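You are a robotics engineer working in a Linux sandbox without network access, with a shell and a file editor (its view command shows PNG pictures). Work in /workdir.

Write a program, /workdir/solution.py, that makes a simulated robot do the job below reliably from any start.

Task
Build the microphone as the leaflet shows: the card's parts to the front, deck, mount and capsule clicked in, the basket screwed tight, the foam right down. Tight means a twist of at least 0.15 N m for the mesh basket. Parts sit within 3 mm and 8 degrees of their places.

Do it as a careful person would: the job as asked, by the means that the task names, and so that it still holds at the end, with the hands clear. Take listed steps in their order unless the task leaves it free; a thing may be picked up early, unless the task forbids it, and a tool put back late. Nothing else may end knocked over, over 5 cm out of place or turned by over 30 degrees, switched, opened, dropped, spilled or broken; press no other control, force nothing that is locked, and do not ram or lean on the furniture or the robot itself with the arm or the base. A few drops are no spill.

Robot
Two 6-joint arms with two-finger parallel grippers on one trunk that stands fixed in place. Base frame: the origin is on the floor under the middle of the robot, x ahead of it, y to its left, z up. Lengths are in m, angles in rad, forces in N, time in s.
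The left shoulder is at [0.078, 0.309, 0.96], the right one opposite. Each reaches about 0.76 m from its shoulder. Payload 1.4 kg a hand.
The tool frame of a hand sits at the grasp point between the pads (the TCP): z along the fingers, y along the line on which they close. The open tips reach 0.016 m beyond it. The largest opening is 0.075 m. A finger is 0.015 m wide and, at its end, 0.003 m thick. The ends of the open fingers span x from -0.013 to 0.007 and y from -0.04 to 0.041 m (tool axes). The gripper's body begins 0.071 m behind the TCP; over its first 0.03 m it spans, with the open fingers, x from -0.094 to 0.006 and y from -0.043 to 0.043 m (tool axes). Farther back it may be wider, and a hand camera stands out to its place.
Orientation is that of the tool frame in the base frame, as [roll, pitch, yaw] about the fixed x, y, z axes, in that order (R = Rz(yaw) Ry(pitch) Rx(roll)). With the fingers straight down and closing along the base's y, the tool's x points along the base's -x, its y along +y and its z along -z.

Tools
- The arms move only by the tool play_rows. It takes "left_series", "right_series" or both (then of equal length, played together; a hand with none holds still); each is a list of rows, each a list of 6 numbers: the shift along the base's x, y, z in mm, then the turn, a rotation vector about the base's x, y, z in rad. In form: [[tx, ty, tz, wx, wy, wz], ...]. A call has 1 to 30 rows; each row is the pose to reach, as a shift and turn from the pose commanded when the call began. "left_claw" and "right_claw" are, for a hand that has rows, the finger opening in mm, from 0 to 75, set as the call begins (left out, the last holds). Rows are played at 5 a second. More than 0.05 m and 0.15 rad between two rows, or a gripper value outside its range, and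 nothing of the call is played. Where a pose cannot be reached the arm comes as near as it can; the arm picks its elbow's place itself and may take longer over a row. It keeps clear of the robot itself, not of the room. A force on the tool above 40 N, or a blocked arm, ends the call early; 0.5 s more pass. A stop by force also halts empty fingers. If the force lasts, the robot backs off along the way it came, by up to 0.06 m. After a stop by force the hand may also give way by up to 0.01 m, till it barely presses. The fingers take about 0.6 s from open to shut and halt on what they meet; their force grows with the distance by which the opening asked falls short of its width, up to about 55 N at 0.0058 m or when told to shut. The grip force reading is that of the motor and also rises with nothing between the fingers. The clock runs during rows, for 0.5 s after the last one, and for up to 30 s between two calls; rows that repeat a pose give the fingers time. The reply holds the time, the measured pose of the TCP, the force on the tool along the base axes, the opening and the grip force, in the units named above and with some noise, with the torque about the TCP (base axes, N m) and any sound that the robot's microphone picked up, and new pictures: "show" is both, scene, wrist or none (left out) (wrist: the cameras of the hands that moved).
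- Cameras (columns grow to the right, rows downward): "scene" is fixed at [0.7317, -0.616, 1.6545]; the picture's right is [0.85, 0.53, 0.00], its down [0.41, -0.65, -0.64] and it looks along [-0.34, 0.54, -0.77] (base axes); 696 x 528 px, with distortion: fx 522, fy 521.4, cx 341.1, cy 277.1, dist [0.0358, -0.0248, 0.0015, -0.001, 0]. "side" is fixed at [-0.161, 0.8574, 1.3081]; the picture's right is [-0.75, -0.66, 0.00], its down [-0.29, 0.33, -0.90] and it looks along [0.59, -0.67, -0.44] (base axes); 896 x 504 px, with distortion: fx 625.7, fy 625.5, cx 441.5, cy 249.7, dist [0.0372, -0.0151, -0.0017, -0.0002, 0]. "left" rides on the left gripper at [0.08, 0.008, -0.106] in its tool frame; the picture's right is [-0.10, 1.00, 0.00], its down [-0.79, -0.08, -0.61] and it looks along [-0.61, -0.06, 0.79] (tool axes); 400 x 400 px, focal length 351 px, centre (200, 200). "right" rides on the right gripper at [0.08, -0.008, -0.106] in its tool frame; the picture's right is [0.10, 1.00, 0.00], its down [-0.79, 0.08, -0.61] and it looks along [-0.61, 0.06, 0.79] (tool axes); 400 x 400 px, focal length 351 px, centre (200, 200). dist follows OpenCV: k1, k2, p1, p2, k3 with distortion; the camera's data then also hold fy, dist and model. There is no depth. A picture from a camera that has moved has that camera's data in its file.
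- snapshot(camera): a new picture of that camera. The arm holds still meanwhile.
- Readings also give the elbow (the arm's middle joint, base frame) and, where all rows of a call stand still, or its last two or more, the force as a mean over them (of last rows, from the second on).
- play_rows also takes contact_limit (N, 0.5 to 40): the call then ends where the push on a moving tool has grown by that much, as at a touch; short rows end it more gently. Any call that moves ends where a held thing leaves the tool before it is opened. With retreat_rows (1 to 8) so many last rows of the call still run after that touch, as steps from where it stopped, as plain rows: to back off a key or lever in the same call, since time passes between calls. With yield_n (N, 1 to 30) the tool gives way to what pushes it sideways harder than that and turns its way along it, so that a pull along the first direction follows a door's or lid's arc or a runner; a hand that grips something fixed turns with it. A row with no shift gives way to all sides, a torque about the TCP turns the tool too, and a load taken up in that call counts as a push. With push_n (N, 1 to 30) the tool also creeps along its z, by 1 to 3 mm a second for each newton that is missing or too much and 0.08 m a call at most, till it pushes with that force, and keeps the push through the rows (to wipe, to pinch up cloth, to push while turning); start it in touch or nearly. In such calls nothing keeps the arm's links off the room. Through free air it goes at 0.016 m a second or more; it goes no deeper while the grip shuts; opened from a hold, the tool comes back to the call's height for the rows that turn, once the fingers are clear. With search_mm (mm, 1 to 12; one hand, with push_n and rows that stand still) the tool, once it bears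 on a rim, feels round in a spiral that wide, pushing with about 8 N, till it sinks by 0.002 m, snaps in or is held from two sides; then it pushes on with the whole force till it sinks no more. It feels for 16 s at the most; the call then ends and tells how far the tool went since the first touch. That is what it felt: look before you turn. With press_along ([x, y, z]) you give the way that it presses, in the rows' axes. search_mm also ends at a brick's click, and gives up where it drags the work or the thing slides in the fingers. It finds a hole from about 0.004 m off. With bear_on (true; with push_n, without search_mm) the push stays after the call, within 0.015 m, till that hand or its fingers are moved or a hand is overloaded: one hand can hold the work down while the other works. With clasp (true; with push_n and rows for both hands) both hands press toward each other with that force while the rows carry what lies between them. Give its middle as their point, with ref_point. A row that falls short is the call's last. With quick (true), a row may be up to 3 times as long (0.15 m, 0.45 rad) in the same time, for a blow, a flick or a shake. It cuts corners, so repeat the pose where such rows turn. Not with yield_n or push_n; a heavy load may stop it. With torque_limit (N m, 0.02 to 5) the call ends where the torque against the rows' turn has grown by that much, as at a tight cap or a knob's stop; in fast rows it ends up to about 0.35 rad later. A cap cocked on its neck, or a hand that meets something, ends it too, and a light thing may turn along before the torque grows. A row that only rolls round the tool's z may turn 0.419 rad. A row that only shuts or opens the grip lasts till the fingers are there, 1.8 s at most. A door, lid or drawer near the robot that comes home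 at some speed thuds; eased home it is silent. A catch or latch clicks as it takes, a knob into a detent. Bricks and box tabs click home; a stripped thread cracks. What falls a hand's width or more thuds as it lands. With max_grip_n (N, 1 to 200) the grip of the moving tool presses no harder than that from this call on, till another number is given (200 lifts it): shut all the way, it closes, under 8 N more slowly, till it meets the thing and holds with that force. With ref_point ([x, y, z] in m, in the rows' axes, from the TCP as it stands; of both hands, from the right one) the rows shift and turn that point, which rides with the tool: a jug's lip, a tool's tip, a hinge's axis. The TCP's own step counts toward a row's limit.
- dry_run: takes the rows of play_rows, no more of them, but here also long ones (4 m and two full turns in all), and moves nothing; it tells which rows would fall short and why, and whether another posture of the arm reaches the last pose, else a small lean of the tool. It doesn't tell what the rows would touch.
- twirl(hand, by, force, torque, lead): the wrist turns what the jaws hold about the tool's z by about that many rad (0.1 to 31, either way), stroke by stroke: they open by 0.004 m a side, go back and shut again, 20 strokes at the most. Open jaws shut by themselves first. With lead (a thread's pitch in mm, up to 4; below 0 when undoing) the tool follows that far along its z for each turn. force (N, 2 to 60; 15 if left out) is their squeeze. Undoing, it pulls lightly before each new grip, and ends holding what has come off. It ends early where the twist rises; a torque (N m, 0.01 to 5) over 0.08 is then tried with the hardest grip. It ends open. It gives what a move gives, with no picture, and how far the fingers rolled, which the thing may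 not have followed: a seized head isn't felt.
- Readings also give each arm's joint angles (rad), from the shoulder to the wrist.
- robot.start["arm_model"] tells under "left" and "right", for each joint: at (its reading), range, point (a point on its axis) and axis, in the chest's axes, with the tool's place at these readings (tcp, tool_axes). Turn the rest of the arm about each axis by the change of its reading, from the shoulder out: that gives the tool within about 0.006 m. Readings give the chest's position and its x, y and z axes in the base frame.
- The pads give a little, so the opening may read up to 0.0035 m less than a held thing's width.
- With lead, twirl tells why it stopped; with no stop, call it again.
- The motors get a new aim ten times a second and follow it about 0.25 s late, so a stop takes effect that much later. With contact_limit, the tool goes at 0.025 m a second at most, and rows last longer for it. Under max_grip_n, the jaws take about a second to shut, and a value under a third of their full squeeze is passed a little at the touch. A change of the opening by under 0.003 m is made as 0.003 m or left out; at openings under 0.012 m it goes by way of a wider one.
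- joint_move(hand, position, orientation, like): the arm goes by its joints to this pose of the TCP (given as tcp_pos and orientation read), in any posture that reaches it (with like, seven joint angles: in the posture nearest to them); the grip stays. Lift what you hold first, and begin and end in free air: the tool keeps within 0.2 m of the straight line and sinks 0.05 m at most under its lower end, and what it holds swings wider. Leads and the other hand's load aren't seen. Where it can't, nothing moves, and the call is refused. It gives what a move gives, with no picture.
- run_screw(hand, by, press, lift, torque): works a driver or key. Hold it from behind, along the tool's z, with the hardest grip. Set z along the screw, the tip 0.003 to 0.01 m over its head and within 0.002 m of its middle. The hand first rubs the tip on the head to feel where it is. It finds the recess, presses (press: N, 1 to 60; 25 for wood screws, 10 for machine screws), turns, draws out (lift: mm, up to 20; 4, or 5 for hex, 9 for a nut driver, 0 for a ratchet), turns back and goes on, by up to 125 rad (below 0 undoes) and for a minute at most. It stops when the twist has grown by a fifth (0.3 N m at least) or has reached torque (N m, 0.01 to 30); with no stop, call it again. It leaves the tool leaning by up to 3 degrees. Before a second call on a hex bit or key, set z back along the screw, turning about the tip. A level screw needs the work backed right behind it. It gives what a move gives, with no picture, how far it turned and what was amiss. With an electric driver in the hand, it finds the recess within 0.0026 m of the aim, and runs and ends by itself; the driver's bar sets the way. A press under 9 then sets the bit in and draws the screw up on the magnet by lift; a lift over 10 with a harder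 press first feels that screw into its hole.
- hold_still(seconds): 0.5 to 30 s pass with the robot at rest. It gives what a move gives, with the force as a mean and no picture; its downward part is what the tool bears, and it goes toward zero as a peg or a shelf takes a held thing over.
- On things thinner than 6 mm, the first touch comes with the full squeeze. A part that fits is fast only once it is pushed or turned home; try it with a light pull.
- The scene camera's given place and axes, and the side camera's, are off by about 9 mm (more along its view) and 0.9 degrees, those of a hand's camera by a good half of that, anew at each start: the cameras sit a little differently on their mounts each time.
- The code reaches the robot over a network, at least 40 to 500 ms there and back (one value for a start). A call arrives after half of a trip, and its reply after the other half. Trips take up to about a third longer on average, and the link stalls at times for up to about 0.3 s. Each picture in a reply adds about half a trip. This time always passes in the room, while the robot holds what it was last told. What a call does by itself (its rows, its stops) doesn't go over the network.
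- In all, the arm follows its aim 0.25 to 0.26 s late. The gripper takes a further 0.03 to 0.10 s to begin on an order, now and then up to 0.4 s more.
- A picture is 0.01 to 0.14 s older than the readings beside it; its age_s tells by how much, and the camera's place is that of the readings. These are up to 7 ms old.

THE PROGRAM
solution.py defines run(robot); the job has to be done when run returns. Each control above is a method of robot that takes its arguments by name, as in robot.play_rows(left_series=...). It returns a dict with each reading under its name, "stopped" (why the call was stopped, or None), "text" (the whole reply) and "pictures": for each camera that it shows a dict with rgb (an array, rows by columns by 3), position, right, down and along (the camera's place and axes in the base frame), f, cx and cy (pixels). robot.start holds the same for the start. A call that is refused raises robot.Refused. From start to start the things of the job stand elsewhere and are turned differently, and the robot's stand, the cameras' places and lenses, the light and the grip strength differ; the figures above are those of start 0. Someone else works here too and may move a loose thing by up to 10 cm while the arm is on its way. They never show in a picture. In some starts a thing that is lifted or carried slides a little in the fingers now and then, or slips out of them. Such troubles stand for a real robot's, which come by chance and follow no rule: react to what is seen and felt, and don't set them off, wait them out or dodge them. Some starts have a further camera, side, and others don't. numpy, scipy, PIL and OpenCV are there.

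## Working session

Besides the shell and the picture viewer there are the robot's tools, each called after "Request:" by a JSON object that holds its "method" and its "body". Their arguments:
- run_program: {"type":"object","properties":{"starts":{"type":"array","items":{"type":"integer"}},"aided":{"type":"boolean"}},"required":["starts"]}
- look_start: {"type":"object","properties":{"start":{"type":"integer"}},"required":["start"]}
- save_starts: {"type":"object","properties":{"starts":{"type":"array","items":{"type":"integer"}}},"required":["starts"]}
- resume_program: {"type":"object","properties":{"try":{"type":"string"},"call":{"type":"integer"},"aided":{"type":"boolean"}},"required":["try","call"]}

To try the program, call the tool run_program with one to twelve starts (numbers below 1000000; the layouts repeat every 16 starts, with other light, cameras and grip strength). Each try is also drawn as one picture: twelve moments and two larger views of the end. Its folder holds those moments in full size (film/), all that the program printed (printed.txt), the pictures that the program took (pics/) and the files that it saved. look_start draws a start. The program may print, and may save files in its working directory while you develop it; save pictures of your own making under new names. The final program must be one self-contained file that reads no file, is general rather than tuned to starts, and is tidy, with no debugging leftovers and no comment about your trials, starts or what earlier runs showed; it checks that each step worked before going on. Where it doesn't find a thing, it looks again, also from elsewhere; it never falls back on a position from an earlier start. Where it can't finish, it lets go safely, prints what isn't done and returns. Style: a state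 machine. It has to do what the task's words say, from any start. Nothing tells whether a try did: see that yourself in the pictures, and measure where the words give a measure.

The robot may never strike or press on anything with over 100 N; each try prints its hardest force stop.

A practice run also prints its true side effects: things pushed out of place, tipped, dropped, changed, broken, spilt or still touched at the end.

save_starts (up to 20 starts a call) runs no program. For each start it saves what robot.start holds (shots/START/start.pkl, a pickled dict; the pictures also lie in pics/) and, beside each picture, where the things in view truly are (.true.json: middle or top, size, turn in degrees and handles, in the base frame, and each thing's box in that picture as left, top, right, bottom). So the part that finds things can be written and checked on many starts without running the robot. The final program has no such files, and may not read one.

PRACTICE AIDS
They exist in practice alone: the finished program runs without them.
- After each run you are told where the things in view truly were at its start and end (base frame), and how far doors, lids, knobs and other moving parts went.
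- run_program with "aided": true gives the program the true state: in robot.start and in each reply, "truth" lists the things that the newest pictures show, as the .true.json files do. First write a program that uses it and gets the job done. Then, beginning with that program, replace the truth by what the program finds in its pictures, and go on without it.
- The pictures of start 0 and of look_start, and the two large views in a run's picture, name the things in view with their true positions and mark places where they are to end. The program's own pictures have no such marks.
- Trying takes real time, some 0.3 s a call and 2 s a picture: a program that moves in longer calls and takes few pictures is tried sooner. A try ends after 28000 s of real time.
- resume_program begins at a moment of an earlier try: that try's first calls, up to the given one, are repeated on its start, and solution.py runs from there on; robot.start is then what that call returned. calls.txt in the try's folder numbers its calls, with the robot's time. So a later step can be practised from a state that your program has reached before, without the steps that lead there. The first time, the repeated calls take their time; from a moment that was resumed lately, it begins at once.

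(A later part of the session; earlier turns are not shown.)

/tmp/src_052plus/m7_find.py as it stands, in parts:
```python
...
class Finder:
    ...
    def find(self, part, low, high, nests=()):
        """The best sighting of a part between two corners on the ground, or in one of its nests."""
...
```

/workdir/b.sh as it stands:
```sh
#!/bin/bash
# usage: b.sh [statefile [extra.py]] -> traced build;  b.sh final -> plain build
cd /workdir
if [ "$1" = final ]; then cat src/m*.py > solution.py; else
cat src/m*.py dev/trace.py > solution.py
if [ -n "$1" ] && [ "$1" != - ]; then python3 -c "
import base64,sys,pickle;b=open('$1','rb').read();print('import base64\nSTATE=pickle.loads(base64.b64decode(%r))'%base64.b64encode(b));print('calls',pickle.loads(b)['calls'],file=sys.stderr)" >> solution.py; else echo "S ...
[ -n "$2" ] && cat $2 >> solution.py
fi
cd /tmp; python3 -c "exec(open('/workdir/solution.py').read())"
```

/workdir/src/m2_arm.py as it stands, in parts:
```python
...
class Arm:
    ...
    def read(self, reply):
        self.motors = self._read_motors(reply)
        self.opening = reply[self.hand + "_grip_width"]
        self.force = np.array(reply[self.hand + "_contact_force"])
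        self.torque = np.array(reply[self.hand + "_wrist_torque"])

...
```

```bash
cd /workdir && for r in 04[4-9] 05[0-2]; do for f in runs/${r}*/trace.txt; do [ -f $f ] && awk -v f=$(basename $(dirname $f)) '/^[0-9]+ (TAKE|INSERT|SET_DOWN|PUSH_HOME|TIGHTEN|CHECK)/{st=$2" "$3} /HEARD.*thud/{print f,$1,st,"THUD"} /TROUBLE/{ if ($0 ~ /slip|left the tool|left$|held thing|slid|does not show/) print f,$1,st,substr($0,index($0,"TROUBLE")+8,70)}' $f; done; done 2>/dev/null; ls -d runs/04[4-9]* runs/05[0-2]* | wc -l
```

```text
044_start33 191 TAKE deck a move ended early (stopped in row 6 (left hand): the held thing left 
044_start39 32  the mat does not show clearly
044_start44 86 TAKE card a move ended early (stopped in row 6 (right hand): the held thing left
044_start47 626 INSERT foam a move ended early (stopped in row 5 (right hand): the held thing left
045_start59 632 TAKE foam a move ended early (stopped in row 1 (right hand): the held thing left
045_start60 73 SET_DOWN card a move ended early (stopped in row 10 (right hand): the held thing lef
048_start71 58 SET_DOWN foot THUD
048_start76 47 SET_DOWN foot a move ended early (stopped in row 13 (right hand): the held thing lef
049_start67 99 TAKE tube a move ended early (stopped in row 8 (right hand): the held thing left
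049_start71 88 SET_DOWN foot THUD
050_start70 589 TAKE foam a move ended early (stopped in row 8 (right hand): the held thing left
050_start71 696 INSERT foam a move ended early (stopped in row 4 (right hand): the held thing left
050_start72 42 TAKE foot a move ended early (stopped in row 7 (right hand): the held thing left
051_start82 702 INSERT foam a move ended early (stopped in row 4 (right hand): the held thing left
052_start87 373 TAKE capsule a move ended early (stopped in row 7 (right hand): the held thing left
052_start89 218 TAKE deck a move ended early (stopped in row 11 (left hand): the held thing left
052_start93 142 TAKE tube a move ended early (stopped in row 6 (left hand): the held thing left 
052_start95 593 TAKE foam a move ended early (stopped in row 1 (right hand): the held thing left
48
```

```bash
cd /workdir && python3 - <<'E'
import glob,re
for f in sorted(glob.glob('runs/04[4-9]*/trace.txt')+glob.glob('runs/05*/trace.txt')):
    st='';L=open(f).read().split('\n')
    for i,l in enumerate(L):
        w=l.split()
        if len(w)>2 and w[1] in('TAKE','INSERT','SET_DOWN','CHOOSE','SURVEY','LOCATE','TIGHTEN','CHECK','PUSH_HOME'): st=' '.join(w[1:3])
        if 'MOVED' in l:
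            v=[float(x) for x in re.findall(r'-?\d+\.?\d*',l[l.find('['):])]
            if (v[0]**2+v[1]**2)**.5>14: print(f.split('/')[1],st,l[:70])
E
```

```text
044_start39 TAKE mount 311 MOVED microphone leaflet [10. 17.  4.]
044_start39 TAKE mount 315 MOVED microphone leaflet [-6. 17. -6.]
044_start47 TAKE tube 95 MOVED body tube [54. 19.  0.]
045_start58 TAKE tube 113 MOVED body tube [-27.  45.   0.]
048_start65 TAKE basket 328 MOVED mesh basket [16.  2.  0.]
048_start71 SET_DOWN foot 58 MOVED circuit card [102. -59.   0.]
048_start71 SET_DOWN foot 58 MOVED body tube [ 386.   92. -727.]
048_start71 SET_DOWN foot 87 MOVED circuit card [34. 17. -2.]
049_start66 TAKE deck 183 MOVED capsule deck [-49. -39.   0.]
049_start71 SET_DOWN foot 88 MOVED body tube [ -32.  -49. -779.]
049_start71 SET_DOWN foot 89 MOVED body tube [-33.  64.  -7.]
050_start69 TAKE foam 594 MOVED foam hood [-81. -44.   0.]
051_start83 TAKE deck 186 MOVED capsule deck [  -8. -100.    0.]
052_start97 TAKE basket 410 MOVED mesh basket [17.  3.  0.]
052_start97 TAKE basket 419 MOVED mesh basket [-14.   1.   0.]
052_start97 TAKE basket 454 MOVED mesh basket [-16.   0.   0.]
```

```bash
cd /workdir && cat src/mb*.py && sed -n 175,280p src/mc*.py
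```

```text
# ----------------------------------------------------------------------------- looking round

WORKPLACE = np.array([0.45, -0.06, MAT])
SEARCHED = np.array([[-0.16, -0.42, 0], [0.13, 0.42, 0]])
SEARCH_ORDER = ("foam", "tube", "foot", "card", "basket", "deck", "capsule", "mount")


def in_open_view(cameras, points):
    """Which points each camera pose shows beside and between its fingers, and how far off they are."""
    local = transform(inverse(cameras), points)
    u, v = np.moveaxis(local[..., :2] / np.maximum(local[..., 2:], 1e-3) * 351 + 200, -1, 0)
    inside = (local[..., 2] > 0) & (np.abs(u - 200) < 180) & (v > 20)
    return inside & ((v < 150) | ((np.abs(u - 200) < 70) & (v < 290))), norm(local)


def patch(low, high, step=0.03):
    """Points at the height of the parts, between two corners on the ground."""
    x, y = grid(*(np.linspace(a, b, 2 + int((b - a) / step)) for a, b in zip(low[:2], high[:2])))
    return np.c_[x, y, 0 * x + MAT + 0.02]


class Scout:
    """Searches the bench with the hands' cameras."""

    def __init__(self, hands):
        self.hands, self.bench, self.rig = hands, hands.bench, hands.rig

    def view_from(self, arm, q):
        self.hands.go(arm, q)
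        return self.bench.views(arm)[0]

    def free_arms(self):
        """The arms that hold nothing, one after the other, each with wide fingers and the bench to itself."""
        for arm in self.rig.arms.values():
            if not arm.held:
                self.hands.get_ready(arm)
                yield arm

    def overview(self):
        """One view from high up for each hand."""
        views = []
        for arm in self.free_arms():
            side = np.sign(SHOULDER[arm.hand][1])
            q, sight = camera_poses(arm, WORKPLACE - Y * side * 0.06, (0.42, 0.5), (200, 110), 6000)
            roll = np.abs((arm.pose(q) @ arm.camera_seat())[:, 2, 0])
            cost = roll - 3 * sight @ unit([0.3, -side, -1.1]) + 10 * (self.bench.space(arm).clearance(q) < 0.03)
            views += self.view_from(arm, q[cost.argmin()])
        return views

    def cover(self, points, count, distances=(0.27, 0.42)):
        """So many views for each free hand, which between them show these points."""
        views, seen = [], np.zeros(len(points))
        for arm in self.free_arms():
            own = np.where((points[:, 1] - points[:, 1].mean()) * np.sign(SHOULDER[arm.hand][1]) > -0.05, 1, 0.3)
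            targets = points[RANDOM.choice(len(points), 24, p=own / own.sum())]
            q = np.vstack([camera_poses(arm, target, distances, (200, 95), 300)[0] for target in targets])
            q = q[self.bench.space(arm).clearance(q) > 0.03]
            cameras = arm.pose(q) @ arm.camera_seat()
            shown, far = in_open_view(cameras, points)
            steep = cameras[:, 2, 3:] - points[:, 2] > 0.55 * far
            worth = shown * steep * np.minimum(1, np.mean(distances) / far) ** 4 * own
            for _ in range(count if len(q) else 0):
                best = (24 * worth @ 0.3 ** seen / len(points) - travel(arm.joints(), q)).argmax()
                views += self.view_from(arm, q[best])
                seen += worth[best]
                worth[travel(q[best], q) < 0.08] *= 0.3
        return views

    def nests(self, part):
        """The places off the ground where a part can be."""
        nests = [self.bench.board @ nest for nest in part.nests]
        return np.array(nests + list(part.way_home() if part.base in self.bench.built and part in self.bench.lost else ()))

    def survey(self):
        """Calibrate the arms, and find the furniture and the parts. Returns the parts that remain doubtful."""
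        bench = self.bench
        views = self.overview()
        views += self.cover(transform(find_board(views), patch((-0.13, -0.39), (0.13, 0.39)) - Z * MAT), 5)
        fit, agreement = bench.calibrate(views)
        if agreement <= GOOD_CALIBRATION:
            for arm in self.rig.arms.values():
                arm.errors = Unknown(ARM_ERROR_SPREAD, ARM_ERROR_MEAN)
            raise Trouble("the mat does not show clearly")
        fit.learn(*(arm.errors for arm in self.rig.arms.values()))
        finder = bench.finder(views, bench.parts)
        leaflet = finder.find_leaflet(bench.board)
        if leaflet.agreement > 0.6:
            bench.leaflet = leaflet.pose
            finder.accept(LEAFLET, leaflet.pose)
        corners, doubtful = transform(bench.board, SEARCHED)[:, :2], []
        for part in sorted(bench.parts, key=lambda part: SEARCH_ORDER.index(part.name)):
            sighting = finder.find(part, *corners, self.nests(part))
            part.pose = sighting.pose
            if sighting.is_sure():
                finder.accept(part.shape, part.pose)
            else:
                doubtful.append(part)
        tall = UNSEEN_ROOM[2:] if bench.leaflet is None else [block.moved(bench.leaflet) for block in LEAFLET_HULL]
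        bench.furniture = [TABLE_TOP, *(block.moved(bench.board) for block in BOARD_HULL), *finder.devices(bench.board), *tall]
        return doubtful

    def locate(self, part):
        """Search for a part round its last known place, then all over the bench, then round the best guess."""
        bench, place = self.bench, part.middle()
        wanted, sought = (bench.built, bench.microphone()) if part is bench.foot else ([part], part)
        whole = transform(bench.board, SEARCHED * 1.1)
        for reach, count in ((0.14, 2), (None, 4), (0.05, 2)):
            low, high = whole if reach is None else np.minimum([place - reach, place + reach], [whole[1, 0], 1, 1])
            views = bench.steady(self.cover(patch(low, high), count, (0.27, 0.42) if reach is None else (0.2, 0.36)))
            sighting = bench.finder(views, wanted).find(sought, low[:2], high[:2], self.nests(part))
            place = transform(sighting.pose, sought.shape.centre)
            if sighting.is_sure():
                bench.place(part, sighting.pose)
                return
        raise Trouble(f"the {part.name} is nowhere to be seen")

    def face(self, part):
        """Bring the nearer hand's camera to see a part of the microphone from its front or back. Returns that arm."""
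        arm = min(self.rig.arms.values(), key=lambda arm: norm(SHOULDER[arm.hand] - part.middle()))
        self.hands.get_ready(arm)
        other = self.rig.other(arm)
        return self.hands.watch(other, transform(part.home(), part.shape.centre), [other.pose()], self.bench.foot.pose[:3, 0])

    def tell_ends(self, part):
        """Look closely at the ends of a lying part, to see which is which."""
        blocks, evidence = self.bench.blocks([part]), 0.0
        for end in (part.pose @ part.ends.flip, part.pose):
            target, options = transform(end, part.ends.patches.mean((0, 1))), []
            normal = max(part.ends.normals @ end[:3, :3].T, key=lambda normal: normal[2])
            for arm in self.rig.arms.values():
                q, sight = camera_poses(arm, target, (0.14, 0.3), (200, 130), 4000)
                eyes = (arm.pose(q) @ arm.camera_seat())[:, :3, 3]
                lines = target + (eyes - target) * np.linspace(0.03, 0.6, 30)[:, None, None]
                open_ = np.min([block.distance(lines).min(0) for block in blocks], 0) > 0.001
                worth = -(sight @ normal) / norm(eyes - target) ** 2 * open_ * (Space(arm, blocks).clearance(q) > 0.025)
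                options += [(worth.max(), arm, q[worth.argmax()])] if len(q) else []
            worth, arm, q = max(options, key=lambda option: option[0])
            if worth > 7:
                self.hands.get_ready(arm)
                finder = self.bench.finder(self.bench.steady(self.view_from(arm, q)), [part])
                sighting = finder.refine(part.shape, part.pose, AT_REST, FROM_AFAR)
                if sighting.agreement < GOOD_MATCH:
                    raise Lost(part)
                evidence += part.ends.evidence(finder.views, finder.things, sighting.pose)
                if evidence > 0.6:
                    break
        if evidence < 0:
            part.pose = part.pose @ part.ends.flip
FREE_TWIST, RISING_TWIST, TIGHT_TWIST = 0.008, 0.01, 0.028
FREE_TURN, LONGEST_TURN, MOST_STROKES = 17.8, 32, 45


class Screwer:
    """Turns the basket stroke by stroke. The soft joints fall short of a turn in proportion to the twist."""

    def __init__(self, fitter, basket):
        self.fitter, self.hands, self.bench, self.rig = fitter, fitter.hands, fitter.bench, fitter.rig
        self.basket, self.width = basket, basket.holds.widths[0]
        self.turned, self.shortfalls = 0.0, [FREE_TWIST] * 3

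    def excess(self):
        """How much more the last step fell short than one on the free thread."""
        return self.shortfalls[-1] - min(np.median(self.shortfalls), 2 * FREE_TWIST)

    def is_near_seat(self):
        return self.turned > FREE_TURN or self.excess() > RISING_TWIST

    def twist(self, arm, first, last, push):
        """Turn the hand slowly clockwise round the basket's axis, from wherever the basket has drawn it."""
        def turn(angles):
            return frame(axis) @ turned(Z, -angles) @ frame(-axis) @ arm.pose()

        axis = self.basket.pose[:3, 3]
        rows = 3 + int(np.abs(arm.joints_for(turn(last)) - arm.joints())[:5].max() / 0.025)
        tools = turn(np.linspace(first, last, rows + 1)[1:])
        self.rig.follow(arm, arm.joints_for(tools), pushing(push, axis - tools[:, :3, 3]))

    def stroke(self, arm, length):
        """Grip the basket, turn it by up to so much and let go. Returns whether it has become tight.

        A deck that jumps out of its clip turns along; it is turned back, and mostly catches again as the fingers open.
        """
        careful, clips, behind, tight = self.is_near_seat(), self.rig.clips(), 0.0, False
        step, squeeze, push = (0.04, 25, 12) if careful else (2 * STROKE_STEP, 14, 8)
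        self.rig.grip(arm, 0, squeeze)
        if abs(arm.opening - self.width) > 0.005:
            raise Trouble("the fingers missed the basket")
        for _ in range(int(length / step + 0.01)):
            before = arm.pose()
            self.twist(arm, behind, behind + step, push)
            went = difference(before, arm.pose())[5]
            if self.rig.clips() < clips:
                self.twist(arm, 0, step / 2 - went - FREE_TWIST, push)
                break
            self.turned, behind = self.turned + went, behind + step - went
            self.shortfalls.append(behind)
            tight = careful and self.excess() >= TIGHT_TWIST
            if tight or careful != self.is_near_seat():
                break
        self.rig.relax(arm)
        self.rig.grip(arm, self.width + STROKE_OPENING, rows=3)
        return tight

    def refasten(self, arm, tool):
        """Press the deck back into its clip, with the fingers reaching down past the basket to its ring."""
        deck = self.basket.base
        low = shifted(tool, Z * (deck.pose[2, 3] + 0.008 - transform(tool, [TIP_HALF, 0, FINGER_TIP])[2]))
        self.rig.glide(arm, low, 0.005)
        self.rig.settle(arm, low, Z * 0.01, 0.0007)
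        arm.grip = inverse(arm.pose()) @ deck.pose
        self.fitter.click(arm, deck, self.basket)
        self.rig.relax(arm)
        self.rig.grip(arm, self.width + STROKE_OPENING, rows=3)
        self.rig.glide(arm, tool, 0.005)
        if self.bench.open_clips(self.basket) > 0:
            raise Trouble("the deck does not go back into its clip")

    def swing(self, arm, tools, goal):
        """Move the open hand along a stroke to the pose with that number."""
        path = arm.joints_for(tools)
        here = travel(arm.joints(), path).argmin()
        self.rig.follow(arm, path[np.linspace(here, goal, abs(here - goal) + 1).round().astype(int)])

    def tighten(self):
        """Screw the basket down until the twist shows it to be tight."""
        basket = self.basket
        arm, holds = Chooser(self.bench, basket).screwing_stroke()
        if arm is None:
            raise Trouble("no hand can turn the basket")
        middle, tight = len(holds) // 2, False
        self.hands.get_ready(arm, self.width + LOOKING_OPENING)
        self.hands.reach(arm, backed_off(shifted(holds[middle], basket.pose[:3, 3]), STANDOFF))
        self.fitter.measure(basket, arm)
        tools = shifted(holds, basket.pose[:3, 3])
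        self.rig.glide(arm, tools[middle])
        for _ in range(MOST_STROKES):
            if self.bench.open_clips(basket) > 0:
                self.swing(arm, tools, middle)
                self.refasten(arm, tools[middle])
            if tight or self.turned > LONGEST_TURN:
                break
            self.swing(arm, tools, 0)
            self.rig.settle(arm, tools[0], tolerance=0.0007, tries=3)
            tight = self.stroke(arm, (len(tools) - 1) * STROKE_STEP)
        self.swing(arm, tools, middle)
        self.hands.withdraw(arm, STANDOFF)
        if not tight:
            self.turned = 0.0
            raise Trouble("the basket does not get tight")
```

```bash
cd /workdir && ./b.sh final && grep -n -i -E "truth|open\(|pickle|debug|TODO" solution.py; wc solution.py; head -40 solution.py; rm -rf /tmp/src_054; cp -r src /tmp/src_054
```

```text
  2988  17602 150544 solution.py
"""Builds the microphone kit with two arms, guided by the cameras on their hands.

The arms are first calibrated against the kit's mat. Every part is found, and later followed in the hand and
on the microphone, by fitting its shape to the pictures. The state machine that runs the job is the class Job.
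"""
import collections
import contextlib
import copy
import enum
import functools
import itertools
import re
from typing import NamedTuple

import cv2
import numpy as np
from scipy.ndimage import gaussian_filter
from scipy.sparse.csgraph import dijkstra
from scipy.spatial import ConvexHull
from scipy.spatial.distance import cdist
from scipy.stats.qmc import Halton

# ----------------------------------------------------------------------------- rigid motions

X, Y, Z = np.eye(3)
ORIGIN = np.zeros(3)
RANDOM = np.random.default_rng(0)


def norm(v):
    return np.linalg.norm(v, axis=-1)


def unit(v):
    v = np.asarray(v, float)
    return v / np.maximum(norm(v), 1e-12)[..., None]


def rotation(vector):
    """Rotation matrices for rotation vectors."""
```

Request:
{"method": "run_program", "body": {"starts": [100,101,102,104,105,106], "aided": false}}

```text
start 100: the program ran to its end; ended at 1397 s after 579 calls; force stops 0; side effects: none; picture: runs/054_start100/film.png
truly, at the start (base frame, m): microphone foot middle [0.388, -0.217, 0.833], turned 170.0 degrees; circuit card middle [0.352, -0.055, 0.802], turned -90.0 degrees; body tube middle [0.391, 0.142, 0.8], turned 70.0 degrees; foam hood middle [0.326, -0.394, 0.801], turned -76.0 degrees; capsule deck middle [0.444, 0.035, 0.78], turned -90.0 degrees; capsule mount middle [0.359, 0.035, 0.783], turned -90.0 degrees; microphone capsule middle [0.362, -0.349, 0.774], turned -178.0 degrees; mesh basket middle [0.446, -0.321, 0.804], turned -90.0 degrees; microphone kit board middle [0.402, -0.185, 0.779], turned -90.0 degrees; cassette deck dub button middle [0.595, -0.225, 0.826], slid to -0.0 (shut 0.0, open 0.002); cassette deck input knob middle [0.61, -0.295, 0.831],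 turned to 162.0 degrees (shut 0.0, open 270.0); cassette deck stop button middle [0.595, -0.185, 0.826], slid to -0.0 (shut 0.0, open 0.002); disc writer write button middle [0.58, -0.437, 0.802], slid to -0.0 (shut 0.0, open 0.002); cassette deck forward button middle [0.595, -0.145, 0.826], slid to -0.0 (shut 0.0, open 0.002); cassette deck power switch middle [0.609, 0.01, 0.835], turned to 0.0 degrees (shut 0.0, open 50.0); cassette deck rewind button middle [0.595, -0.065, 0.826], slid to -0.0 (shut 0.0, open 0.002)
truly, at the end (base frame, m): microphone foot middle [0.365, -0.158, 0.833], turned -92.0 degrees; circuit card middle [0.359, -0.158, 0.856], turned -92.0 degrees; body tube middle [0.365, -0.158, 0.857], turned 63.0 degrees; foam hood middle [0.365, -0.158, 0.955], turned 43.0 degrees; capsule deck middle [0.365, -0.158, 0.902], turned -92.0 degrees; capsule mount middle [0.365, -0.158, 0.916], turned -92.0 degrees; mesh basket middle [0.365, -0.158, 0.942], turned -81.0 degrees; microphone leaflet middle [0.409, 0.441, 0.893], turned -89.0 degrees; microphone kit board middle [0.402, -0.185, 0.779], turned -90.0 degrees; disc writer write button middle [0.58, -0.437, 0.802], slid to -0.0 (shut 0.0, open 0.002); red test lead first plug middle [0.57, 0.366, 0.766], turned 180.0 degrees; cassette deck input knob middle [0.61, -0.295, 0.831], turned to 162.0 degrees (shut 0.0, open 270.0); cassette deck dub button middle [0.595, -0.225, 0.826], slid to -0.0 (shut 0.0, open 0.002); disc writer verify button middle [0.58, -0.553, 0.802], slid to -0.0 (shut 0.0, open 0.002); adapter drawer middle [0.482, 0.362, 0.638], slid to 0.0 (shut 0.0, open 0.336)
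truly, parts that move: cassette deck dub button slides from 0 (shut) to 2 (open) mm: -0 at the start, -0 to -0 on the way, -0 at the end; cassette deck input knob turns from 0 (shut) to 270 (open) degrees: 162 at the start, 162 to 162 on the way, 162 at the end; cassette deck stop button slides from 0 (shut) to 2 (open) mm: -0 at the start, -0 to -0 on the way, -0 at the end; disc writer write button slides from 0 (shut) to 2 (open) mm: -0 at the start, -0 to -0 on the way, -0 at the end; cassette deck forward button slides from 0 (shut) to 2 (open) mm: -0 at the start, -0 to -0 on the way, -0 at the end; cassette deck power switch turns from 0 (shut) to 50 (open) degrees: 0 at the start, 0 to 0 on the way, 0 at the end; cassette deck rewind button slides from 0 (shut) to 2 (open) mm: -0 at the start, -0 to -0 on the way, -0 at the end; cassette deck play button slides from 0 (shut) to 2 (open) mm: -0 at the start, -0 to -0 on the way, -0 at the end
insert: a move ended early (stopped in row 10 (right hand): the held thing left the tool; the commanded pose is now the measured one)
The microphone is built.

start 101: the program ran to its end; ended at 1598 s after 678 calls; force stops 0; side effects: none; picture: runs/054_start101/film.png
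truly, at the start (base frame, m): microphone foot middle [0.504, 0.035, 0.833], turned -56.0 degrees; circuit card middle [0.466, 0.207, 0.774], turned 179.0 degrees; body tube middle [0.538, 0.408, 0.785], turned -17.0 degrees; foam hood middle [0.541, -0.267, 0.792], turned 170.0 degrees; capsule deck middle [0.525, 0.276, 0.78], turned -90.0 degrees; capsule mount middle [0.44, 0.277, 0.783], turned -90.0 degrees; microphone capsule middle [0.467, -0.102, 0.774], turned 22.0 degrees; mesh basket middle [0.515, -0.068, 0.792], turned 68.0 degrees; microphone kit board middle [0.484, 0.057, 0.779], turned -90.0 degrees; cassette deck power switch middle [0.659, 0.21, 0.835], turned to 0.0 degrees (shut 0.0, open 50.0); cassette deck rewind button middle [0.645, 0.135, 0.826], slid to -0.0 (shut 0.0, open 0.002); cassette deck play button middle [0.645, 0.095, 0.826], slid to -0.0 (shut 0.0, open 0.002); cable tester test button middle [0.642, 0.395, 0.807], slid to -0.0 (shut 0.0, open 0.002); cassette deck forward button middle [0.645, 0.055, 0.826], slid to -0.0 (shut 0.0, open 0.002); disc writer verify button middle [0.63, -0.353, 0.802], slid to -0.0 (shut 0.0, open 0.002); cassette deck stop button middle [0.645, 0.015, 0.826], slid to -0.0 (shut 0.0, open 0.002)
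truly, at the end (base frame, m): microphone foot middle [0.447, 0.041, 0.833], turned 88.0 degrees; circuit card middle [0.453, 0.041, 0.856], turned 88.0 degrees; body tube middle [0.447, 0.041, 0.857], turned -160.0 degrees; foam hood middle [0.446, 0.04, 0.955], turned -146.0 degrees; capsule deck middle [0.447, 0.041, 0.902], turned -92.0 degrees; capsule mount middle [0.447, 0.041, 0.916], turned -92.0 degrees; microphone capsule middle [0.447, 0.041, 0.944], turned 87.0 degrees; mesh basket middle [0.447, 0.041, 0.942], turned -102.0 degrees; microphone leaflet middle [0.485, 0.649, 0.893], turned -87.0 degrees; disc writer verify button middle [0.63, -0.353, 0.802], slid to -0.0 (shut 0.0, open 0.002); cable tester test button middle [0.642, 0.395, 0.807], slid to -0.0 (shut 0.0, open 0.002)
truly, parts that move: cassette deck power switch turns from 0 (shut) to 50 (open) degrees: 0 at the start, 0 to 0 on the way, 0 at the end; cassette deck rewind button slides from 0 (shut) to 2 (open) mm: -0 at the start, -0 to -0 on the way, -0 at the end; cassette deck play button slides from 0 (shut) to 2 (open) mm: -0 at the start, -0 to -0 on the way, -0 at the end; cable tester test button slides from 0 (shut) to 2 (open) mm: -0 at the start, -0 to -0 on the way, -0 at the end; cassette deck forward button slides from 0 (shut) to 2 (open) mm: -0 at the start, -0 to -0 on the way, -0 at the end; disc writer verify button slides from 0 (shut) to 2 (open) mm: -0 at the start, -0 to -0 on the way, -0 at the end; cassette deck stop button slides from 0 (shut) to 2 (open) mm: -0 at the start, -0 to -0 on the way, -0 at the end; cassette deck dub button slides from 0 (shut) to 2 (open) mm: -0 at the start, -0 to -0 on the way, -0 at the end
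choose: the basket is not where it was expected
The microphone is built.

start 102: the program ran to its end; ended at 1496 s after 654 calls; force stops 0; side effects: none; picture: runs/054_start102/film.png
truly, at the start (base frame, m): microphone foot middle [0.423, 0.021, 0.833], turned -115.0 degrees; circuit card middle [0.401, 0.167, 0.802], turned -89.0 degrees; body tube middle [0.505, 0.145, 0.809], turned -155.0 degrees; foam hood middle [0.433, -0.189, 0.801], turned -144.0 degrees; capsule deck middle [0.491, 0.258, 0.78], turned -89.0 degrees; capsule mount middle [0.406, 0.258, 0.783], turned -89.0 degrees; microphone capsule middle [0.419, -0.125, 0.774], turned 134.0 degrees; mesh basket middle [0.5, -0.096, 0.804], turned -89.0 degrees; microphone leaflet middle [0.454, 0.592, 0.893], turned -88.0 degrees; disc writer verify button middle [0.63, -0.353, 0.802], slid to -0.0 (shut 0.0, open 0.002); drum sampler erase button middle [0.635, -0.525, 0.807], slid to -0.0 (shut 0.0, open 0.002); microphone drawer middle [0.532, -0.512, 0.638], slid to 0.0 (shut 0.0, open 0.336); disc writer write button middle [0.63, -0.237, 0.802], slid to -0.0 (shut 0.0, open 0.002); sampler hat pad middle [0.65, -0.606, 0.808], slid to -0.0 (shut 0.0, open 0.002)
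truly, at the end (base frame, m): microphone foot middle [0.418, 0.006, 0.833], turned -92.0 degrees; circuit card middle [0.413, 0.006, 0.856], turned -92.0 degrees; body tube middle [0.418, 0.006, 0.857], turned 171.0 degrees; foam hood middle [0.418, 0.005, 0.955], turned -83.0 degrees; capsule deck middle [0.418, 0.006, 0.902], turned -91.0 degrees; capsule mount middle [0.418, 0.006, 0.916], turned -90.0 degrees; microphone capsule middle [0.418, 0.006, 0.944], turned 87.0 degrees; mesh basket middle [0.418, 0.006, 0.942], turned -56.0 degrees; microphone leaflet middle [0.454, 0.592, 0.893], turned -88.0 degrees; disc writer verify button middle [0.63, -0.353, 0.802], slid to -0.0 (shut 0.0, open 0.002); cable tester test button middle [0.642, 0.395, 0.807], slid to -0.0 (shut 0.0, open 0.002)
truly, parts that move: disc writer verify button slides from 0 (shut) to 2 (open) mm: -0 at the start, -0 to -0 on the way, -0 at the end; drum sampler erase button slides from 0 (shut) to 2 (open) mm: -0 at the start, -0 to -0 on the way, -0 at the end; microphone drawer slides from 0 (shut) to 336 (open) mm: 0 at the start, 0 to 0 on the way, 0 at the end; disc writer write button slides from 0 (shut) to 2 (open) mm: -0 at the start, -0 to -0 on the way, -0 at the end; sampler hat pad slides from 0 (shut) to 2 (open) mm: -0 at the start, -0 to -0 on the way, -0 at the end; cassette deck forward button slides from 0 (shut) to 2 (open) mm: -0 at the start, -0 to -0 on the way, -0 at the end; cassette deck stop button slides from 0 (shut) to 2 (open) mm: -0 at the start, -0 to -0 on the way, -0 at the end; cassette deck play button slides from 0 (shut) to 2 (open) mm: -0 at the start, -0 to -0 on the way, -0 at the end
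The microphone is built.

start 104: the program ran to its end; ended at 2978 s after 1339 calls; force stops 0; side effects: none; picture: runs/054_start104/film.png
truly, at the start (base frame, m): microphone foot middle [0.408, -0.144, 0.833], turned -72.0 degrees; circuit card middle [0.402, 0.017, 0.774], turned -76.0 degrees; body tube middle [0.573, -0.081, 0.807], turned -89.0 degrees; foam hood middle [0.536, -0.515, 0.792], turned 112.0 degrees; capsule deck middle [0.5, 0.065, 0.78], turned -90.0 degrees; capsule mount middle [0.415, 0.065, 0.783], turned -90.0 degrees; microphone capsule middle [0.398, -0.31, 0.774], turned -120.0 degrees; mesh basket middle [0.505, -0.29, 0.804], turned -90.0 degrees; microphone leaflet middle [0.486, 0.381, 0.893], turned -89.0 degrees; microphone kit board middle [0.46, -0.155, 0.779], turned -90.0 degrees; cassette deck dub button middle [0.645, -0.225, 0.826], slid to -0.0 (shut 0.0, open 0.002); cassette deck input knob middle [0.66, -0.295, 0.831], turned to 162.0 degrees (shut 0.0, open 270.0); cassette deck stop button middle [0.645, -0.185, 0.826], slid to -0.0 (shut 0.0, open 0.002); cassette deck forward button middle [0.645, -0.145, 0.826], slid to -0.0 (shut 0.0, open 0.002); disc writer write button middle [0.63, -0.437, 0.802], slid to -0.0 (shut 0.0, open 0.002); cassette deck play button middle [0.645, -0.105, 0.826], slid to -0.0 (shut 0.0, open 0.002)
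truly, at the end (base frame, m): microphone foot middle [0.405, -0.144, 0.833], turned 86.0 degrees; circuit card middle [0.411, -0.144, 0.856], turned 86.0 degrees; body tube middle [0.405, -0.143, 0.857], turned -49.0 degrees; foam hood middle [0.536, -0.515, 0.792], turned 112.0 degrees; capsule deck middle [0.406, -0.144, 0.903], turned -100.0 degrees; capsule mount middle [0.406, -0.144, 0.917], turned -100.0 degrees; microphone capsule middle [0.406, -0.144, 0.945], turned 81.0 degrees; mesh basket middle [0.406, -0.144, 0.943], turned -63.0 degrees; microphone leaflet middle [0.486, 0.381, 0.893], turned -89.0 degrees; microphone kit board middle [0.459, -0.154, 0.779], turned -90.0 degrees; disc writer write button middle [0.63, -0.437, 0.802], slid to -0.0 (shut 0.0, open 0.002); red test lead first plug middle [0.62, 0.366, 0.766], turned 180.0 degrees
truly, parts that move: cassette deck dub button slides from 0 (shut) to 2 (open) mm: -0 at the start, -0 to -0 on the way, -0 at the end; cassette deck input knob turns from 0 (shut) to 270 (open) degrees: 162 at the start, 162 to 162 on the way, 162 at the end; cassette deck stop button slides from 0 (shut) to 2 (open) mm: -0 at the start, -0 to -0 on the way, -0 at the end; cassette deck forward button slides from 0 (shut) to 2 (open) mm: -0 at the start, -0 to -0 on the way, -0 at the end; disc writer write button slides from 0 (shut) to 2 (open) mm: -0 at the start, -0 to -0 on the way, -0 at the end; cassette deck play button slides from 0 (shut) to 2 (open) mm: -0 at the start, -0 to -0 on the way, -0 at the end; adapter drawer slides from 0 (shut) to 336 (open) mm: 0 at the start, 0 to 0 on the way, 0 at the end; cable tester test button slides from 0 (shut) to 2 (open) mm: -0 at the start, -0 to -0 on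 the way, -0 at the end
take: the basket is not where it was expected
tighten: the deck does not go back into its clip
tighten: the deck does not go back into its clip
tighten: the deck does not go back into its clip
tighten: the deck does not go back into its clip
tighten: the deck does not go back into its clip
tighten: the deck does not go back into its clip
tighten: the deck does not go back into its clip
tighten: the deck does not go back into its clip
tighten: the deck does not go back into its clip
tighten: the deck does not go back into its clip
tighten: the deck does not go back into its clip
tighten: the deck does not go back into its clip
Not done: basket, foam.

start 105: the program ran to its end; ended at 1693 s after 670 calls; force stops 0; side effects: none; picture: runs/054_start105/film.png
truly, at the start (base frame, m): microphone foot middle [0.404, -0.083, 0.833], turned -17.0 degrees; circuit card middle [0.432, 0.068, 0.774], turned -82.0 degrees; body tube middle [0.448, 0.252, 0.8], turned -135.0 degrees; foam hood middle [0.422, -0.4, 0.798], turned 47.0 degrees; capsule deck middle [0.511, 0.117, 0.78], turned -89.0 degrees; capsule mount middle [0.413, 0.108, 0.774], turned -35.0 degrees; microphone capsule middle [0.433, -0.234, 0.794], turned -89.0 degrees; mesh basket middle [0.51, -0.238, 0.792], turned 178.0 degrees; microphone kit board middle [0.475, -0.103, 0.779], turned -89.0 degrees; cassette deck power switch middle [0.659, 0.11, 0.835], turned to 0.0 degrees (shut 0.0, open 50.0); cassette deck rewind button middle [0.645, 0.035, 0.826], slid to -0.0 (shut 0.0, open 0.002); cassette deck dub button middle [0.645, -0.125, 0.826], slid to -0.0 (shut 0.0, open 0.002); cassette deck stop button middle [0.645, -0.085, 0.826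], slid to -0.0 (shut 0.0, open 0.002); cassette deck play button middle [0.645, -0.005, 0.826], slid to -0.0 (shut 0.0, open 0.002); cassette deck forward button middle [0.645, -0.045, 0.826], slid to -0.0 (shut 0.0, open 0.002); cassette deck input knob middle [0.66, -0.195, 0.831], turned to 162.0 degrees (shut 0.0, open 270.0)
truly, at the end (base frame, m): microphone foot middle [0.406, -0.085, 0.833], turned 88.0 degrees; circuit card middle [0.412, -0.085, 0.856], turned 88.0 degrees; body tube middle [0.406, -0.084, 0.857], turned 107.0 degrees; foam hood middle [0.407, -0.084, 0.955], turned 158.0 degrees; capsule deck middle [0.407, -0.084, 0.902], turned -93.0 degrees; capsule mount middle [0.407, -0.084, 0.916], turned 88.0 degrees; microphone capsule middle [0.407, -0.084, 0.944], turned -93.0 degrees; mesh basket middle [0.407, -0.084, 0.942], turned 133.0 degrees; microphone leaflet middle [0.449, 0.531, 0.893], turned -90.0 degrees; microphone kit board middle [0.475, -0.103, 0.779], turned -89.0 degrees; disc writer write button middle [0.63, -0.337, 0.802], slid to -0.0 (shut 0.0, open 0.002); cable tester test button middle [0.642, 0.295, 0.807], slid to -0.0 (shut 0.0, open 0.002); disc writer verify button middle [0.63, -0.453, 0.802], slid to -0.0 (shut 0.0, open 0.002); red test lead first plug middle [0.62, 0.466, 0.766], turned 180.0 degrees
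truly, parts that move: cassette deck power switch turns from 0 (shut) to 50 (open) degrees: 0 at the start, 0 to 0 on the way, 0 at the end; cassette deck rewind button slides from 0 (shut) to 2 (open) mm: -0 at the start, -0 to -0 on the way, -0 at the end; cassette deck dub button slides from 0 (shut) to 2 (open) mm: -0 at the start, -0 to -0 on the way, -0 at the end; cassette deck stop button slides from 0 (shut) to 2 (open) mm: -0 at the start, -0 to -0 on the way, -0 at the end; cassette deck play button slides from 0 (shut) to 2 (open) mm: -0 at the start, -0 to -0 on the way, -0 at the end; cassette deck forward button slides from 0 (shut) to 2 (open) mm: -0 at the start, -0 to -0 on the way, -0 at the end; cassette deck input knob turns from 0 (shut) to 270 (open) degrees: 162 at the start, 162 to 162 on the way, 162 at the end; cable tester test button slides from 0 (shut) to 2 (open) mm: -0 at the start, -0 to -0 on the way, -0 at the end
push_home: the card is not where it was expected
The microphone is built.

start 106: the program ran to its end; ended at 1527 s after 695 calls; force stops 0; side effects: none; picture: runs/054_start106/film.png
truly, at the start (base frame, m): microphone foot middle [0.446, -0.091, 0.833], turned -170.0 degrees; circuit card middle [0.453, 0.025, 0.774], turned -80.0 degrees; body tube middle [0.442, 0.279, 0.8], turned -91.0 degrees; foam hood middle [0.557, -0.342, 0.801], turned -109.0 degrees; capsule deck middle [0.554, 0.157, 0.78], turned -91.0 degrees; capsule mount middle [0.45, 0.157, 0.774], turned -160.0 degrees; microphone capsule middle [0.464, -0.192, 0.794], turned -91.0 degrees; mesh basket middle [0.554, -0.198, 0.804], turned -91.0 degrees; microphone kit board middle [0.511, -0.063, 0.779], turned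 -91.0 degrees; cassette deck power switch middle [0.709, 0.11, 0.835], turned to 0.0 degrees (shut 0.0, open 50.0); cassette deck rewind button middle [0.695, 0.035, 0.826], slid to -0.0 (shut 0.0, open 0.002); cassette deck play button middle [0.695, -0.005, 0.826], slid to -0.0 (shut 0.0, open 0.002)
truly, at the end (base frame, m): microphone foot middle [0.444, -0.092, 0.833], turned 87.0 degrees; circuit card middle [0.449, -0.092, 0.856], turned 87.0 degrees; body tube middle [0.443, -0.091, 0.857], turned -97.0 degrees; foam hood middle [0.443, -0.093, 0.955], turned -80.0 degrees; capsule deck middle [0.443, -0.092, 0.902], turned -94.0 degrees; capsule mount middle [0.443, -0.092, 0.916], turned 88.0 degrees; microphone capsule middle [0.443, -0.092, 0.944], turned -91.0 degrees; mesh basket middle [0.443, -0.092, 0.942], turned -77.0 degrees; microphone leaflet middle [0.537, 0.546, 0.893], turned -87.0 degrees
truly, parts that move: cassette deck power switch turns from 0 (shut) to 50 (open) degrees: 0 at the start, 0 to 0 on the way, 0 at the end; cassette deck rewind button slides from 0 (shut) to 2 (open) mm: -0 at the start, -0 to -0 on the way, -0 at the end; cassette deck play button slides from 0 (shut) to 2 (open) mm: -0 at the start, -0 to -0 on the way, -0 at the end; cassette deck forward button slides from 0 (shut) to 2 (open) mm: -0 at the start, -0 to -0 on the way, -0 at the end; cassette deck stop button slides from 0 (shut) to 2 (open) mm: -0 at the start, -0 to -0 on the way, -0 at the end; cassette deck dub button slides from 0 (shut) to 2 (open) mm: -0 at the start, -0 to -0 on the way, -0 at the end; cassette deck input knob turns from 0 (shut) to 270 (open) degrees: 162 at the start, 162 to 162 on the way, 162 at the end; disc writer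 write button slides from 0 (shut) to 2 (open) mm: -0 at the start, -0 to -0 on the way, -0 at the end
The microphone is built.
```

```bash
cd /workdir; ls runs/054_start104 | head; head -5 runs/054_start104/calls.txt | cut -c1-300; grep -n -i -E "pop|snap|heard" runs/054_start104/calls.txt | cut -c1-200 | head -20; ls runs/054_start104/pics | wc -l
```

```text
calls.txt
film
film.png
pics
printed.txt
solution.py
1 0.8 s joint_move
2 1.7 s joint_move
3 5.6 s play_rows
4 13.9 s play_rows
5 14.8 s play_rows
230
```

```bash
cd /workdir && for f in runs/04[2-9]*/trace.txt runs/05[0-3]*/trace.txt; do n=$(grep -c "HEARD.*pop" $f); [ $n -gt 0 ] && echo "$(basename $(dirname $f)): $(grep -E "HEARD.*(pop|snap)|does not go back" $f | awk '/pop/{p=1} p{printf "%s %s; ", $1, $3}')"; done; grep -l "stroke" runs/04[2-9]*/trace.txt runs/05[0-3]*/trace.txt | wc -l
```

```text
043_start0: 428 pop; 431 snap; 481 pop; 484 snap; 545 pop; 548 snap; 562 pop; 
043_start6: 567 pop; 570 snap; 
044_start33: 613 pop; 616 snap; 
044_start45: 515 pop; 518 snap; 
044_start5: 564 pop; 567 snap; 
045_start48: 572 pop; 575 snap; 
045_start57: 543 pop; 546 snap; 
045_start58: 608 pop; 611 snap; 
048_start77: 492 pop; 495 snap; 
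049_start65: 582 pop; 585 snap; 
049_start66: 568 pop; 571 snap; 
049_start67: 636 pop; 639 snap; 657 pop; 660 snap; 670 pop; 673 snap; 
049_start68: 473 pop; 476 snap; 
050_start70: 551 pop; 554 snap; 
050_start72: 596 pop; 599 snap; 618 pop; 621 snap; 632 pop; 635 snap; 645 pop; 657 snap; 
050_start75: 540 pop; 543 snap; 559 pop; 562 snap; 
050_start78: 389 pop; 392 snap; 524 pop; 527 snap; 542 pop; 545 snap; 553 pop; 569 the; 587 snap; 597 pop; 613 the; 631 snap; 
051_start72: 679 pop; 682 snap; 701 pop; 704 snap; 
051_start78: 604 pop; 607 snap; 
051_start80: 582 pop; 585 snap; 602 pop; 605 snap; 
051_start82: 657 pop; 660 snap; 
051_start83: 692 pop; 695 snap; 709 pop; 712 snap; 726 pop; 729 snap; 
052_start89: 645 pop; 648 snap; 
052_start93: 636 pop; 639 snap; 651 pop; 654 snap; 
052_start95: 531 pop; 534 snap; 
052_start97: 818 pop; 821 snap; 
053_start108: 890 pop; 893 snap; 
053_start98: 835 pop; 838 snap; 
44
```

```bash
cd /workdir && ls runs/054_start104/pics | grep png | tr '\n' ' ' | cut -c1-1500; echo; awk 'NR>1{d=$2-p; if (NR>440 && NR<760 && (d>7)) printf "%s:%.0f(%s) ", $1, d, $4} {p=$2}' runs/054_start104/calls.txt; cat dev/stack.py; cat dev/twist.py
```

```text
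000_left.png 000_right.png 000_scene.png 000_side.png 007_left.png 011_right.png 017_left.png 020_left.png 023_left.png 025_left.png 028_left.png 034_right.png 037_right.png 039_right.png 042_right.png 044_right.png 048_right.png 075_right.png 080_right.png 106_right.png 110_right.png 1144_right.png 1147_right.png 1174_right.png 1177_right.png 1224_right.png 1227_right.png 1246_right.png 1249_right.png 126_right.png 1293_right.png 1296_right.png 1337_right.png 133_right.png 1340_right.png 1366_right.png 1369_right.png 137_right.png 1388_right.png 1391_right.png 153_left.png 153_right.png 160_left.png 160_right.png 169_left.png 169_right.png 179_left.png 179_right.png 191_right.png 195_right.png 212_left.png 212_right.png 221_left.png 221_right.png 231_left.png 231_right.png 233_left.png 233_right.png 236_left.png 236_right.png 245_right.png 249_right.png 271_left.png 271_right.png 278_left.png 278_right.png 294_right.png 297_right.png 316_left.png 316_right.png 327_left.png 327_right.png 345_right.png 349_right.png 359_right.png 369_right.png 373_right.png 389_left.png 389_right.png 394_left.png 394_right.png 404_left.png 404_right.png 410_left.png 410_right.png 421_right.png 424_right.png 452_right.png 455_right.png 456_right.png 466_left.png 468_left.png 472_right.png 474_right.png 479_right.png 493_left.png 493_right.png 504_left.png 504_right.png 506_left.png 506_right.png 516_left.png 516_right.png 526_left.png 526_right.png 531_left.png 531_right.png 541_right.png 544_r

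734:9(play_rows) 739:8(play_rows) """usage: stack.py RUN a b hand [names]: forces and true poses by call"""
import pickle,sys,numpy as np
np.set_printoptions(precision=1,suppress=True,linewidth=200)
d=pickle.load(open(f'/workdir/runs/{sys.argv[1]}/log.pkl','rb'));h=sys.argv[4];names=sys.argv[5:]
for n in range(int(sys.argv[2]),int(sys.argv[3])+1):
    l=d['log'][n-d['base']-1];r=l['reply'];t=r.get('truth') or [];t=t['things'] if isinstance(t,dict) else t
    s=''
    for x in t:
        for k in names:
            if x['name'].endswith(k): s+=f" {k}{(np.array(x['centre'])*1e3).round().astype(int)}y{x['yaw']:.0f}t{x['tilt']:.0f}"
    a=l['args'];print(n,len(a.get(h+'_series',[])),a.get(h+'_claw',''),'F',np.array(r[h+'_contact_force']),'T',np.array(r[h+'_wrist_torque'])*10,r.get('heard') or '',s)
"""usage: twist.py RUNPREFIX: upright torque read in the last steps of the final stroke, and the basket's true turn"""
import pickle,sys,glob,re,numpy as np
for f in sorted(glob.glob(f'/workdir/runs/{sys.argv[1]}*/trace.txt')):
    m=re.findall(r'(\d+)\s+stroke \S+ True',open(f).read())
    if not m: continue
    d=pickle.load(open(f.replace('trace.txt','log.pkl'),'rb'));n=int(m[-1])-d['base'];out=[]
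    for l in d['log'][n-16:n]:
        h='left' if 'left_series' in l['args'] else 'right';r=l['reply']
        if h+'_series' in l['args'] and h+'_claw' not in l['args'] and r[h+'_gripper_force']>5: out.append(r[h+'_wrist_torque'][2])
    print(f.split('/')[-2],out)
print([t for t in r['truth'] if 'basket' in t['name']] if r.get('truth') else '')
```

```bash
cd /workdir && python3 dev/stack.py 050_start78 548 633 right deck,basket 2>&1 | cut -c1-190 | head -100
```

```text
548 1 0.0 F [2.1 0.6 1.3] T [0.2 0.5 0.8]  
549 6  F [-0.5 -0.9 10.4] T [-0.8  0.6  2.4]  
550 6  F [-1. -1. 11.] T [-0.3  0.9  2.4]  
551 6  F [-0.9 -1.2 10.7] T [-0.6  1.6  2.9]  
552 6  F [ 0.  -1.4 10.8] T [-1.1  2.2  3. ]  
553 6  F [-3.1 -2.4 10.5] T [-0.5  1.5  1.2] pop 
554 6  F [ 1.5  1.1 11.8] T [ 0.1  1.5 -0.4]  
555 4  F [3.3 1.4 3.3] T [0.  0.7 0.1]  
556 3 59.0 F [-0.1  0.  -0.1] T [ 0.3 -0.1 -0.1]  
557 14  F [-0.3  0.2 -1. ] T [ 0.1  0.  -0.1]  
558 11  F [1.8 0.1 0. ] T [ 0.3  0.5 -0.2]  
559 4  F [-1.2 -0.6 -1.5] T [ 0.1 -0.2 -0.2]  
560 4  F [-1.  -0.5 -1.3] T [-0.2 -0.3 -0.2]  
561 1 0.0 F [-1.9 -0.7 -0.1] T [ 0.3 -0.2  0. ]  
562 13  F [ 1.  -0.6  1. ] T [ 0.5 -0.7  0.3]  
563 1 0.0 F [ 0.   0.2 -0.5] T [0.8 0.2 0.4]  
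564 13  F [ 0.4  0.6 -0.7] T [ 0.6 -1.1  0.3]  
565 1 0.0 F [0.7 0.5 0.3] T [ 0.5 -0.2 -0.1]  
566 13  F [-0.4 -0.1  1.1] T [ 0.2 -0.9  0.1]  
567 4  F [ 0.2 -0.2  1. ] T [-0.1  0.  -0.3]  
568 3 59.0 F [0.5 0.7 1.2] T [-0.1  0.6 -0.1]  
569 11  F [ 0.1 -0.9 -0.7] T [ 0.4  0.3 -0.2]  
570 0  F [-0.5 -1.  -1.4] T [ 0.5 -0.3  0. ]  
571 4  F [ 0.2 -0.5 -0.8] T [0.  0.2 0.3]  
572 1 75.0 F [-1.5 -0.7 -0.2] T [ 0.   0.3 -0.1]  
573 13  F [-0.2 -1.8  0. ] T [ 0.1  0.2 -0.2]  
574 1  F [ 0.8 -1.2 -0.5] T [ 0.1 -0.1  0.1]  
575 1 63.0 F [-0.9 -2.1 -0.9] T [0.1 0.2 0.3]  
576 14  F [1.6 1.4 1.1] T [-0.2  0.   0. ]  
577 1  F [2.  0.8 1.6] T [ 0.1 -0.2 -0.2]  
578 9  F [-0.1 -0.2  0. ] T [ 0.  -0.1  0.4]  
579 4  F [-0.7 -0.2 -1.8] T [ 0.3 -0.1  0. ]  
580 11  F [1.4 0.7 1.6] T [-0.4  0.3  0.1]  
581 4  F [-1.3 -0.4 -0.1] T [ 0.6 -0.1  0.5]  
582 4  F [1.7 1.3 0.7] T [-0.7  0.  -0.1]  
583 4  F [0.9 1.  1. ] T [-0.3  0.1 -0.1]  
584 4  F [ 2.2  1.9 -0.3] T [-0.1 -0.2  0.1]  
585 4  F [2.6 0.8 1.7] T [ 0.  -0.1  0. ]  
586 1 0.0 F [1.5 1.8 1.9] T [-0.4  0.3 -0.1]  
587 13  F [-1.  -1.8  0. ] T [ 1.8 -0.3  0.4] snap 
588 4  F [-0.2 -0.9  0.8] T [1.3 0.5 0.2]  
589 3 59.0 F [ 0.7  0.1 -0.2] T [ 0.2 -0.1  0.1]  
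590 12  F [2.6 1.6 0.8] T [-0.2  0.1  0.1]  
591 17  F [-0.1 -0.7 -0.4] T [ 0.2 -0.2 -0.3]  
592 4  F [2.4 0.9 0.8] T [0.1 0.5 0.1]  
593 4  F [-0.5 -0.8 -0.5] T [ 0.4 -0.1 -0.2]  
594 4  F [ 1.9  1.3 -0.5] T [ 0.2 -0.3  0. ]  
595 1 0.0 F [3.9 2.5 1.1] T [-0.5  1.6 -0.2]  
596 6  F [-3.3 -1.8  8.8] T [-1.   0.9  1.9]  
597 6  F [-0.8 -0.4 10.1] T [-1.3  1.9  1.1] pop 
598 6  F [ 3.1  2.  13.3] T [ 0.2  0.9 -0.9]  
599 4  F [-0.3  1.   2.6] T [ 0.1 -0.8 -0.2]  
600 3 59.0 F [1.1 0.6 1.4] T [-0.1  0.1  0.2]  
601 15  F [-1.3 -0.8 -0.9] T [ 0.  -0.5  0.3]  
602 11  F [2.5 2.3 0.9] T [ 0.2  0.3 -0.2]  
603 4  F [3.4 2.4 0.4] T [-0.4  0.2  0.2]  
604 4  F [-0.5  0.3  0.8] T [-0.1  0.1  0.2]  
605 1 0.0 F [ 0.   0.1 -0.1] T [-0.3  0.2  0.3]  
606 13  F [-2.3 -1.5 -0.3] T [ 0.4 -0.9  0.1]  
607 1 0.0 F [-1.5 -2.1 -0.4] T [ 0.  -0.7  0.3]  
608 13  F [-2.1 -2.1  0.8] T [ 0.5 -0.5  0.1]  
609 1 0.0 F [-2.3 -1.8  0. ] T [ 0.1 -0.3  0. ]  
610 13  F [0.4 0.7 1.5] T [ 0.6 -0.5  0.1]  
611 4  F [0.7 0.4 0.1] T [ 0.4 -0.3 -0.4]  
612 3 59.0 F [1.  0.4 0.2] T [-0.3 -0.1  0.1]  
613 12  F [2.3 2.8 1.6] T [-0.4 -0.1 -0.2]  
614 0  F [3.1 3.3 2.2] T [-0.1  0.3 -0.4]  
615 4  F [-0.3 -0.1  0.3] T [ 0.3 -0.2 -0.3]  
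616 1 75.0 F [-0.7  0.1 -0.3] T [0.2 0.2 0.2]  
617 18  F [ 0.1 -1.7 -0.8] T [-0.1 -0.1  0.1]  
618 1  F [-0.9 -2.3 -0.8] T [0.3 0.1 0.2]  
619 1 63.0 F [ 0.1 -2.9 -2. ] T [-0.2 -0.1  0.2]  
620 17  F [0.4 0.8 0.7] T [-0.4  0.  -0.5]  
621 1  F [0.8 0.6 0.3] T [-0.3  0.1 -0.7]  
622 9  F [1.2 0.4 0.2] T [0.2 0.1 0.2]  
623 4  F [ 1.2  0.1 -0.5] T [-0.1  0.   0.2]  
624 12  F [-2.2 -1.  -1.5] T [ 0.6 -0.4  0. ]  
625 4  F [ 1.6 -0.3  0.1] T [ 0.4 -0.3  0.5]  
626 4  F [-0.2 -0.6  0. ] T [ 0.2 -0.2  0. ]  
627 4  F [1.3 0.7 0.6] T [ 0.  -0.1  0.3]  
628 4  F [1.9 1.5 1. ] T [ 0.4  0.1 -0.1]  
629 4  F [ 0.5 -0.4  0. ] T [ 0.1 -0.2 -0.1]  
630 1 0.0 F [ 0.   0.5 -0.3] T [-0.2 -0.2 -0.1]  
631 13  F [-3.2 -2.   0. ] T [ 1.7 -1.4 -0.1] snap 
632 4  F [-1.1  0.3  0.8] T [ 1.2 -0.9  0.2]  
633 3 59.0 F [0.2 1.2 0.3] T [ 0.  -0.2  0.1]  
```

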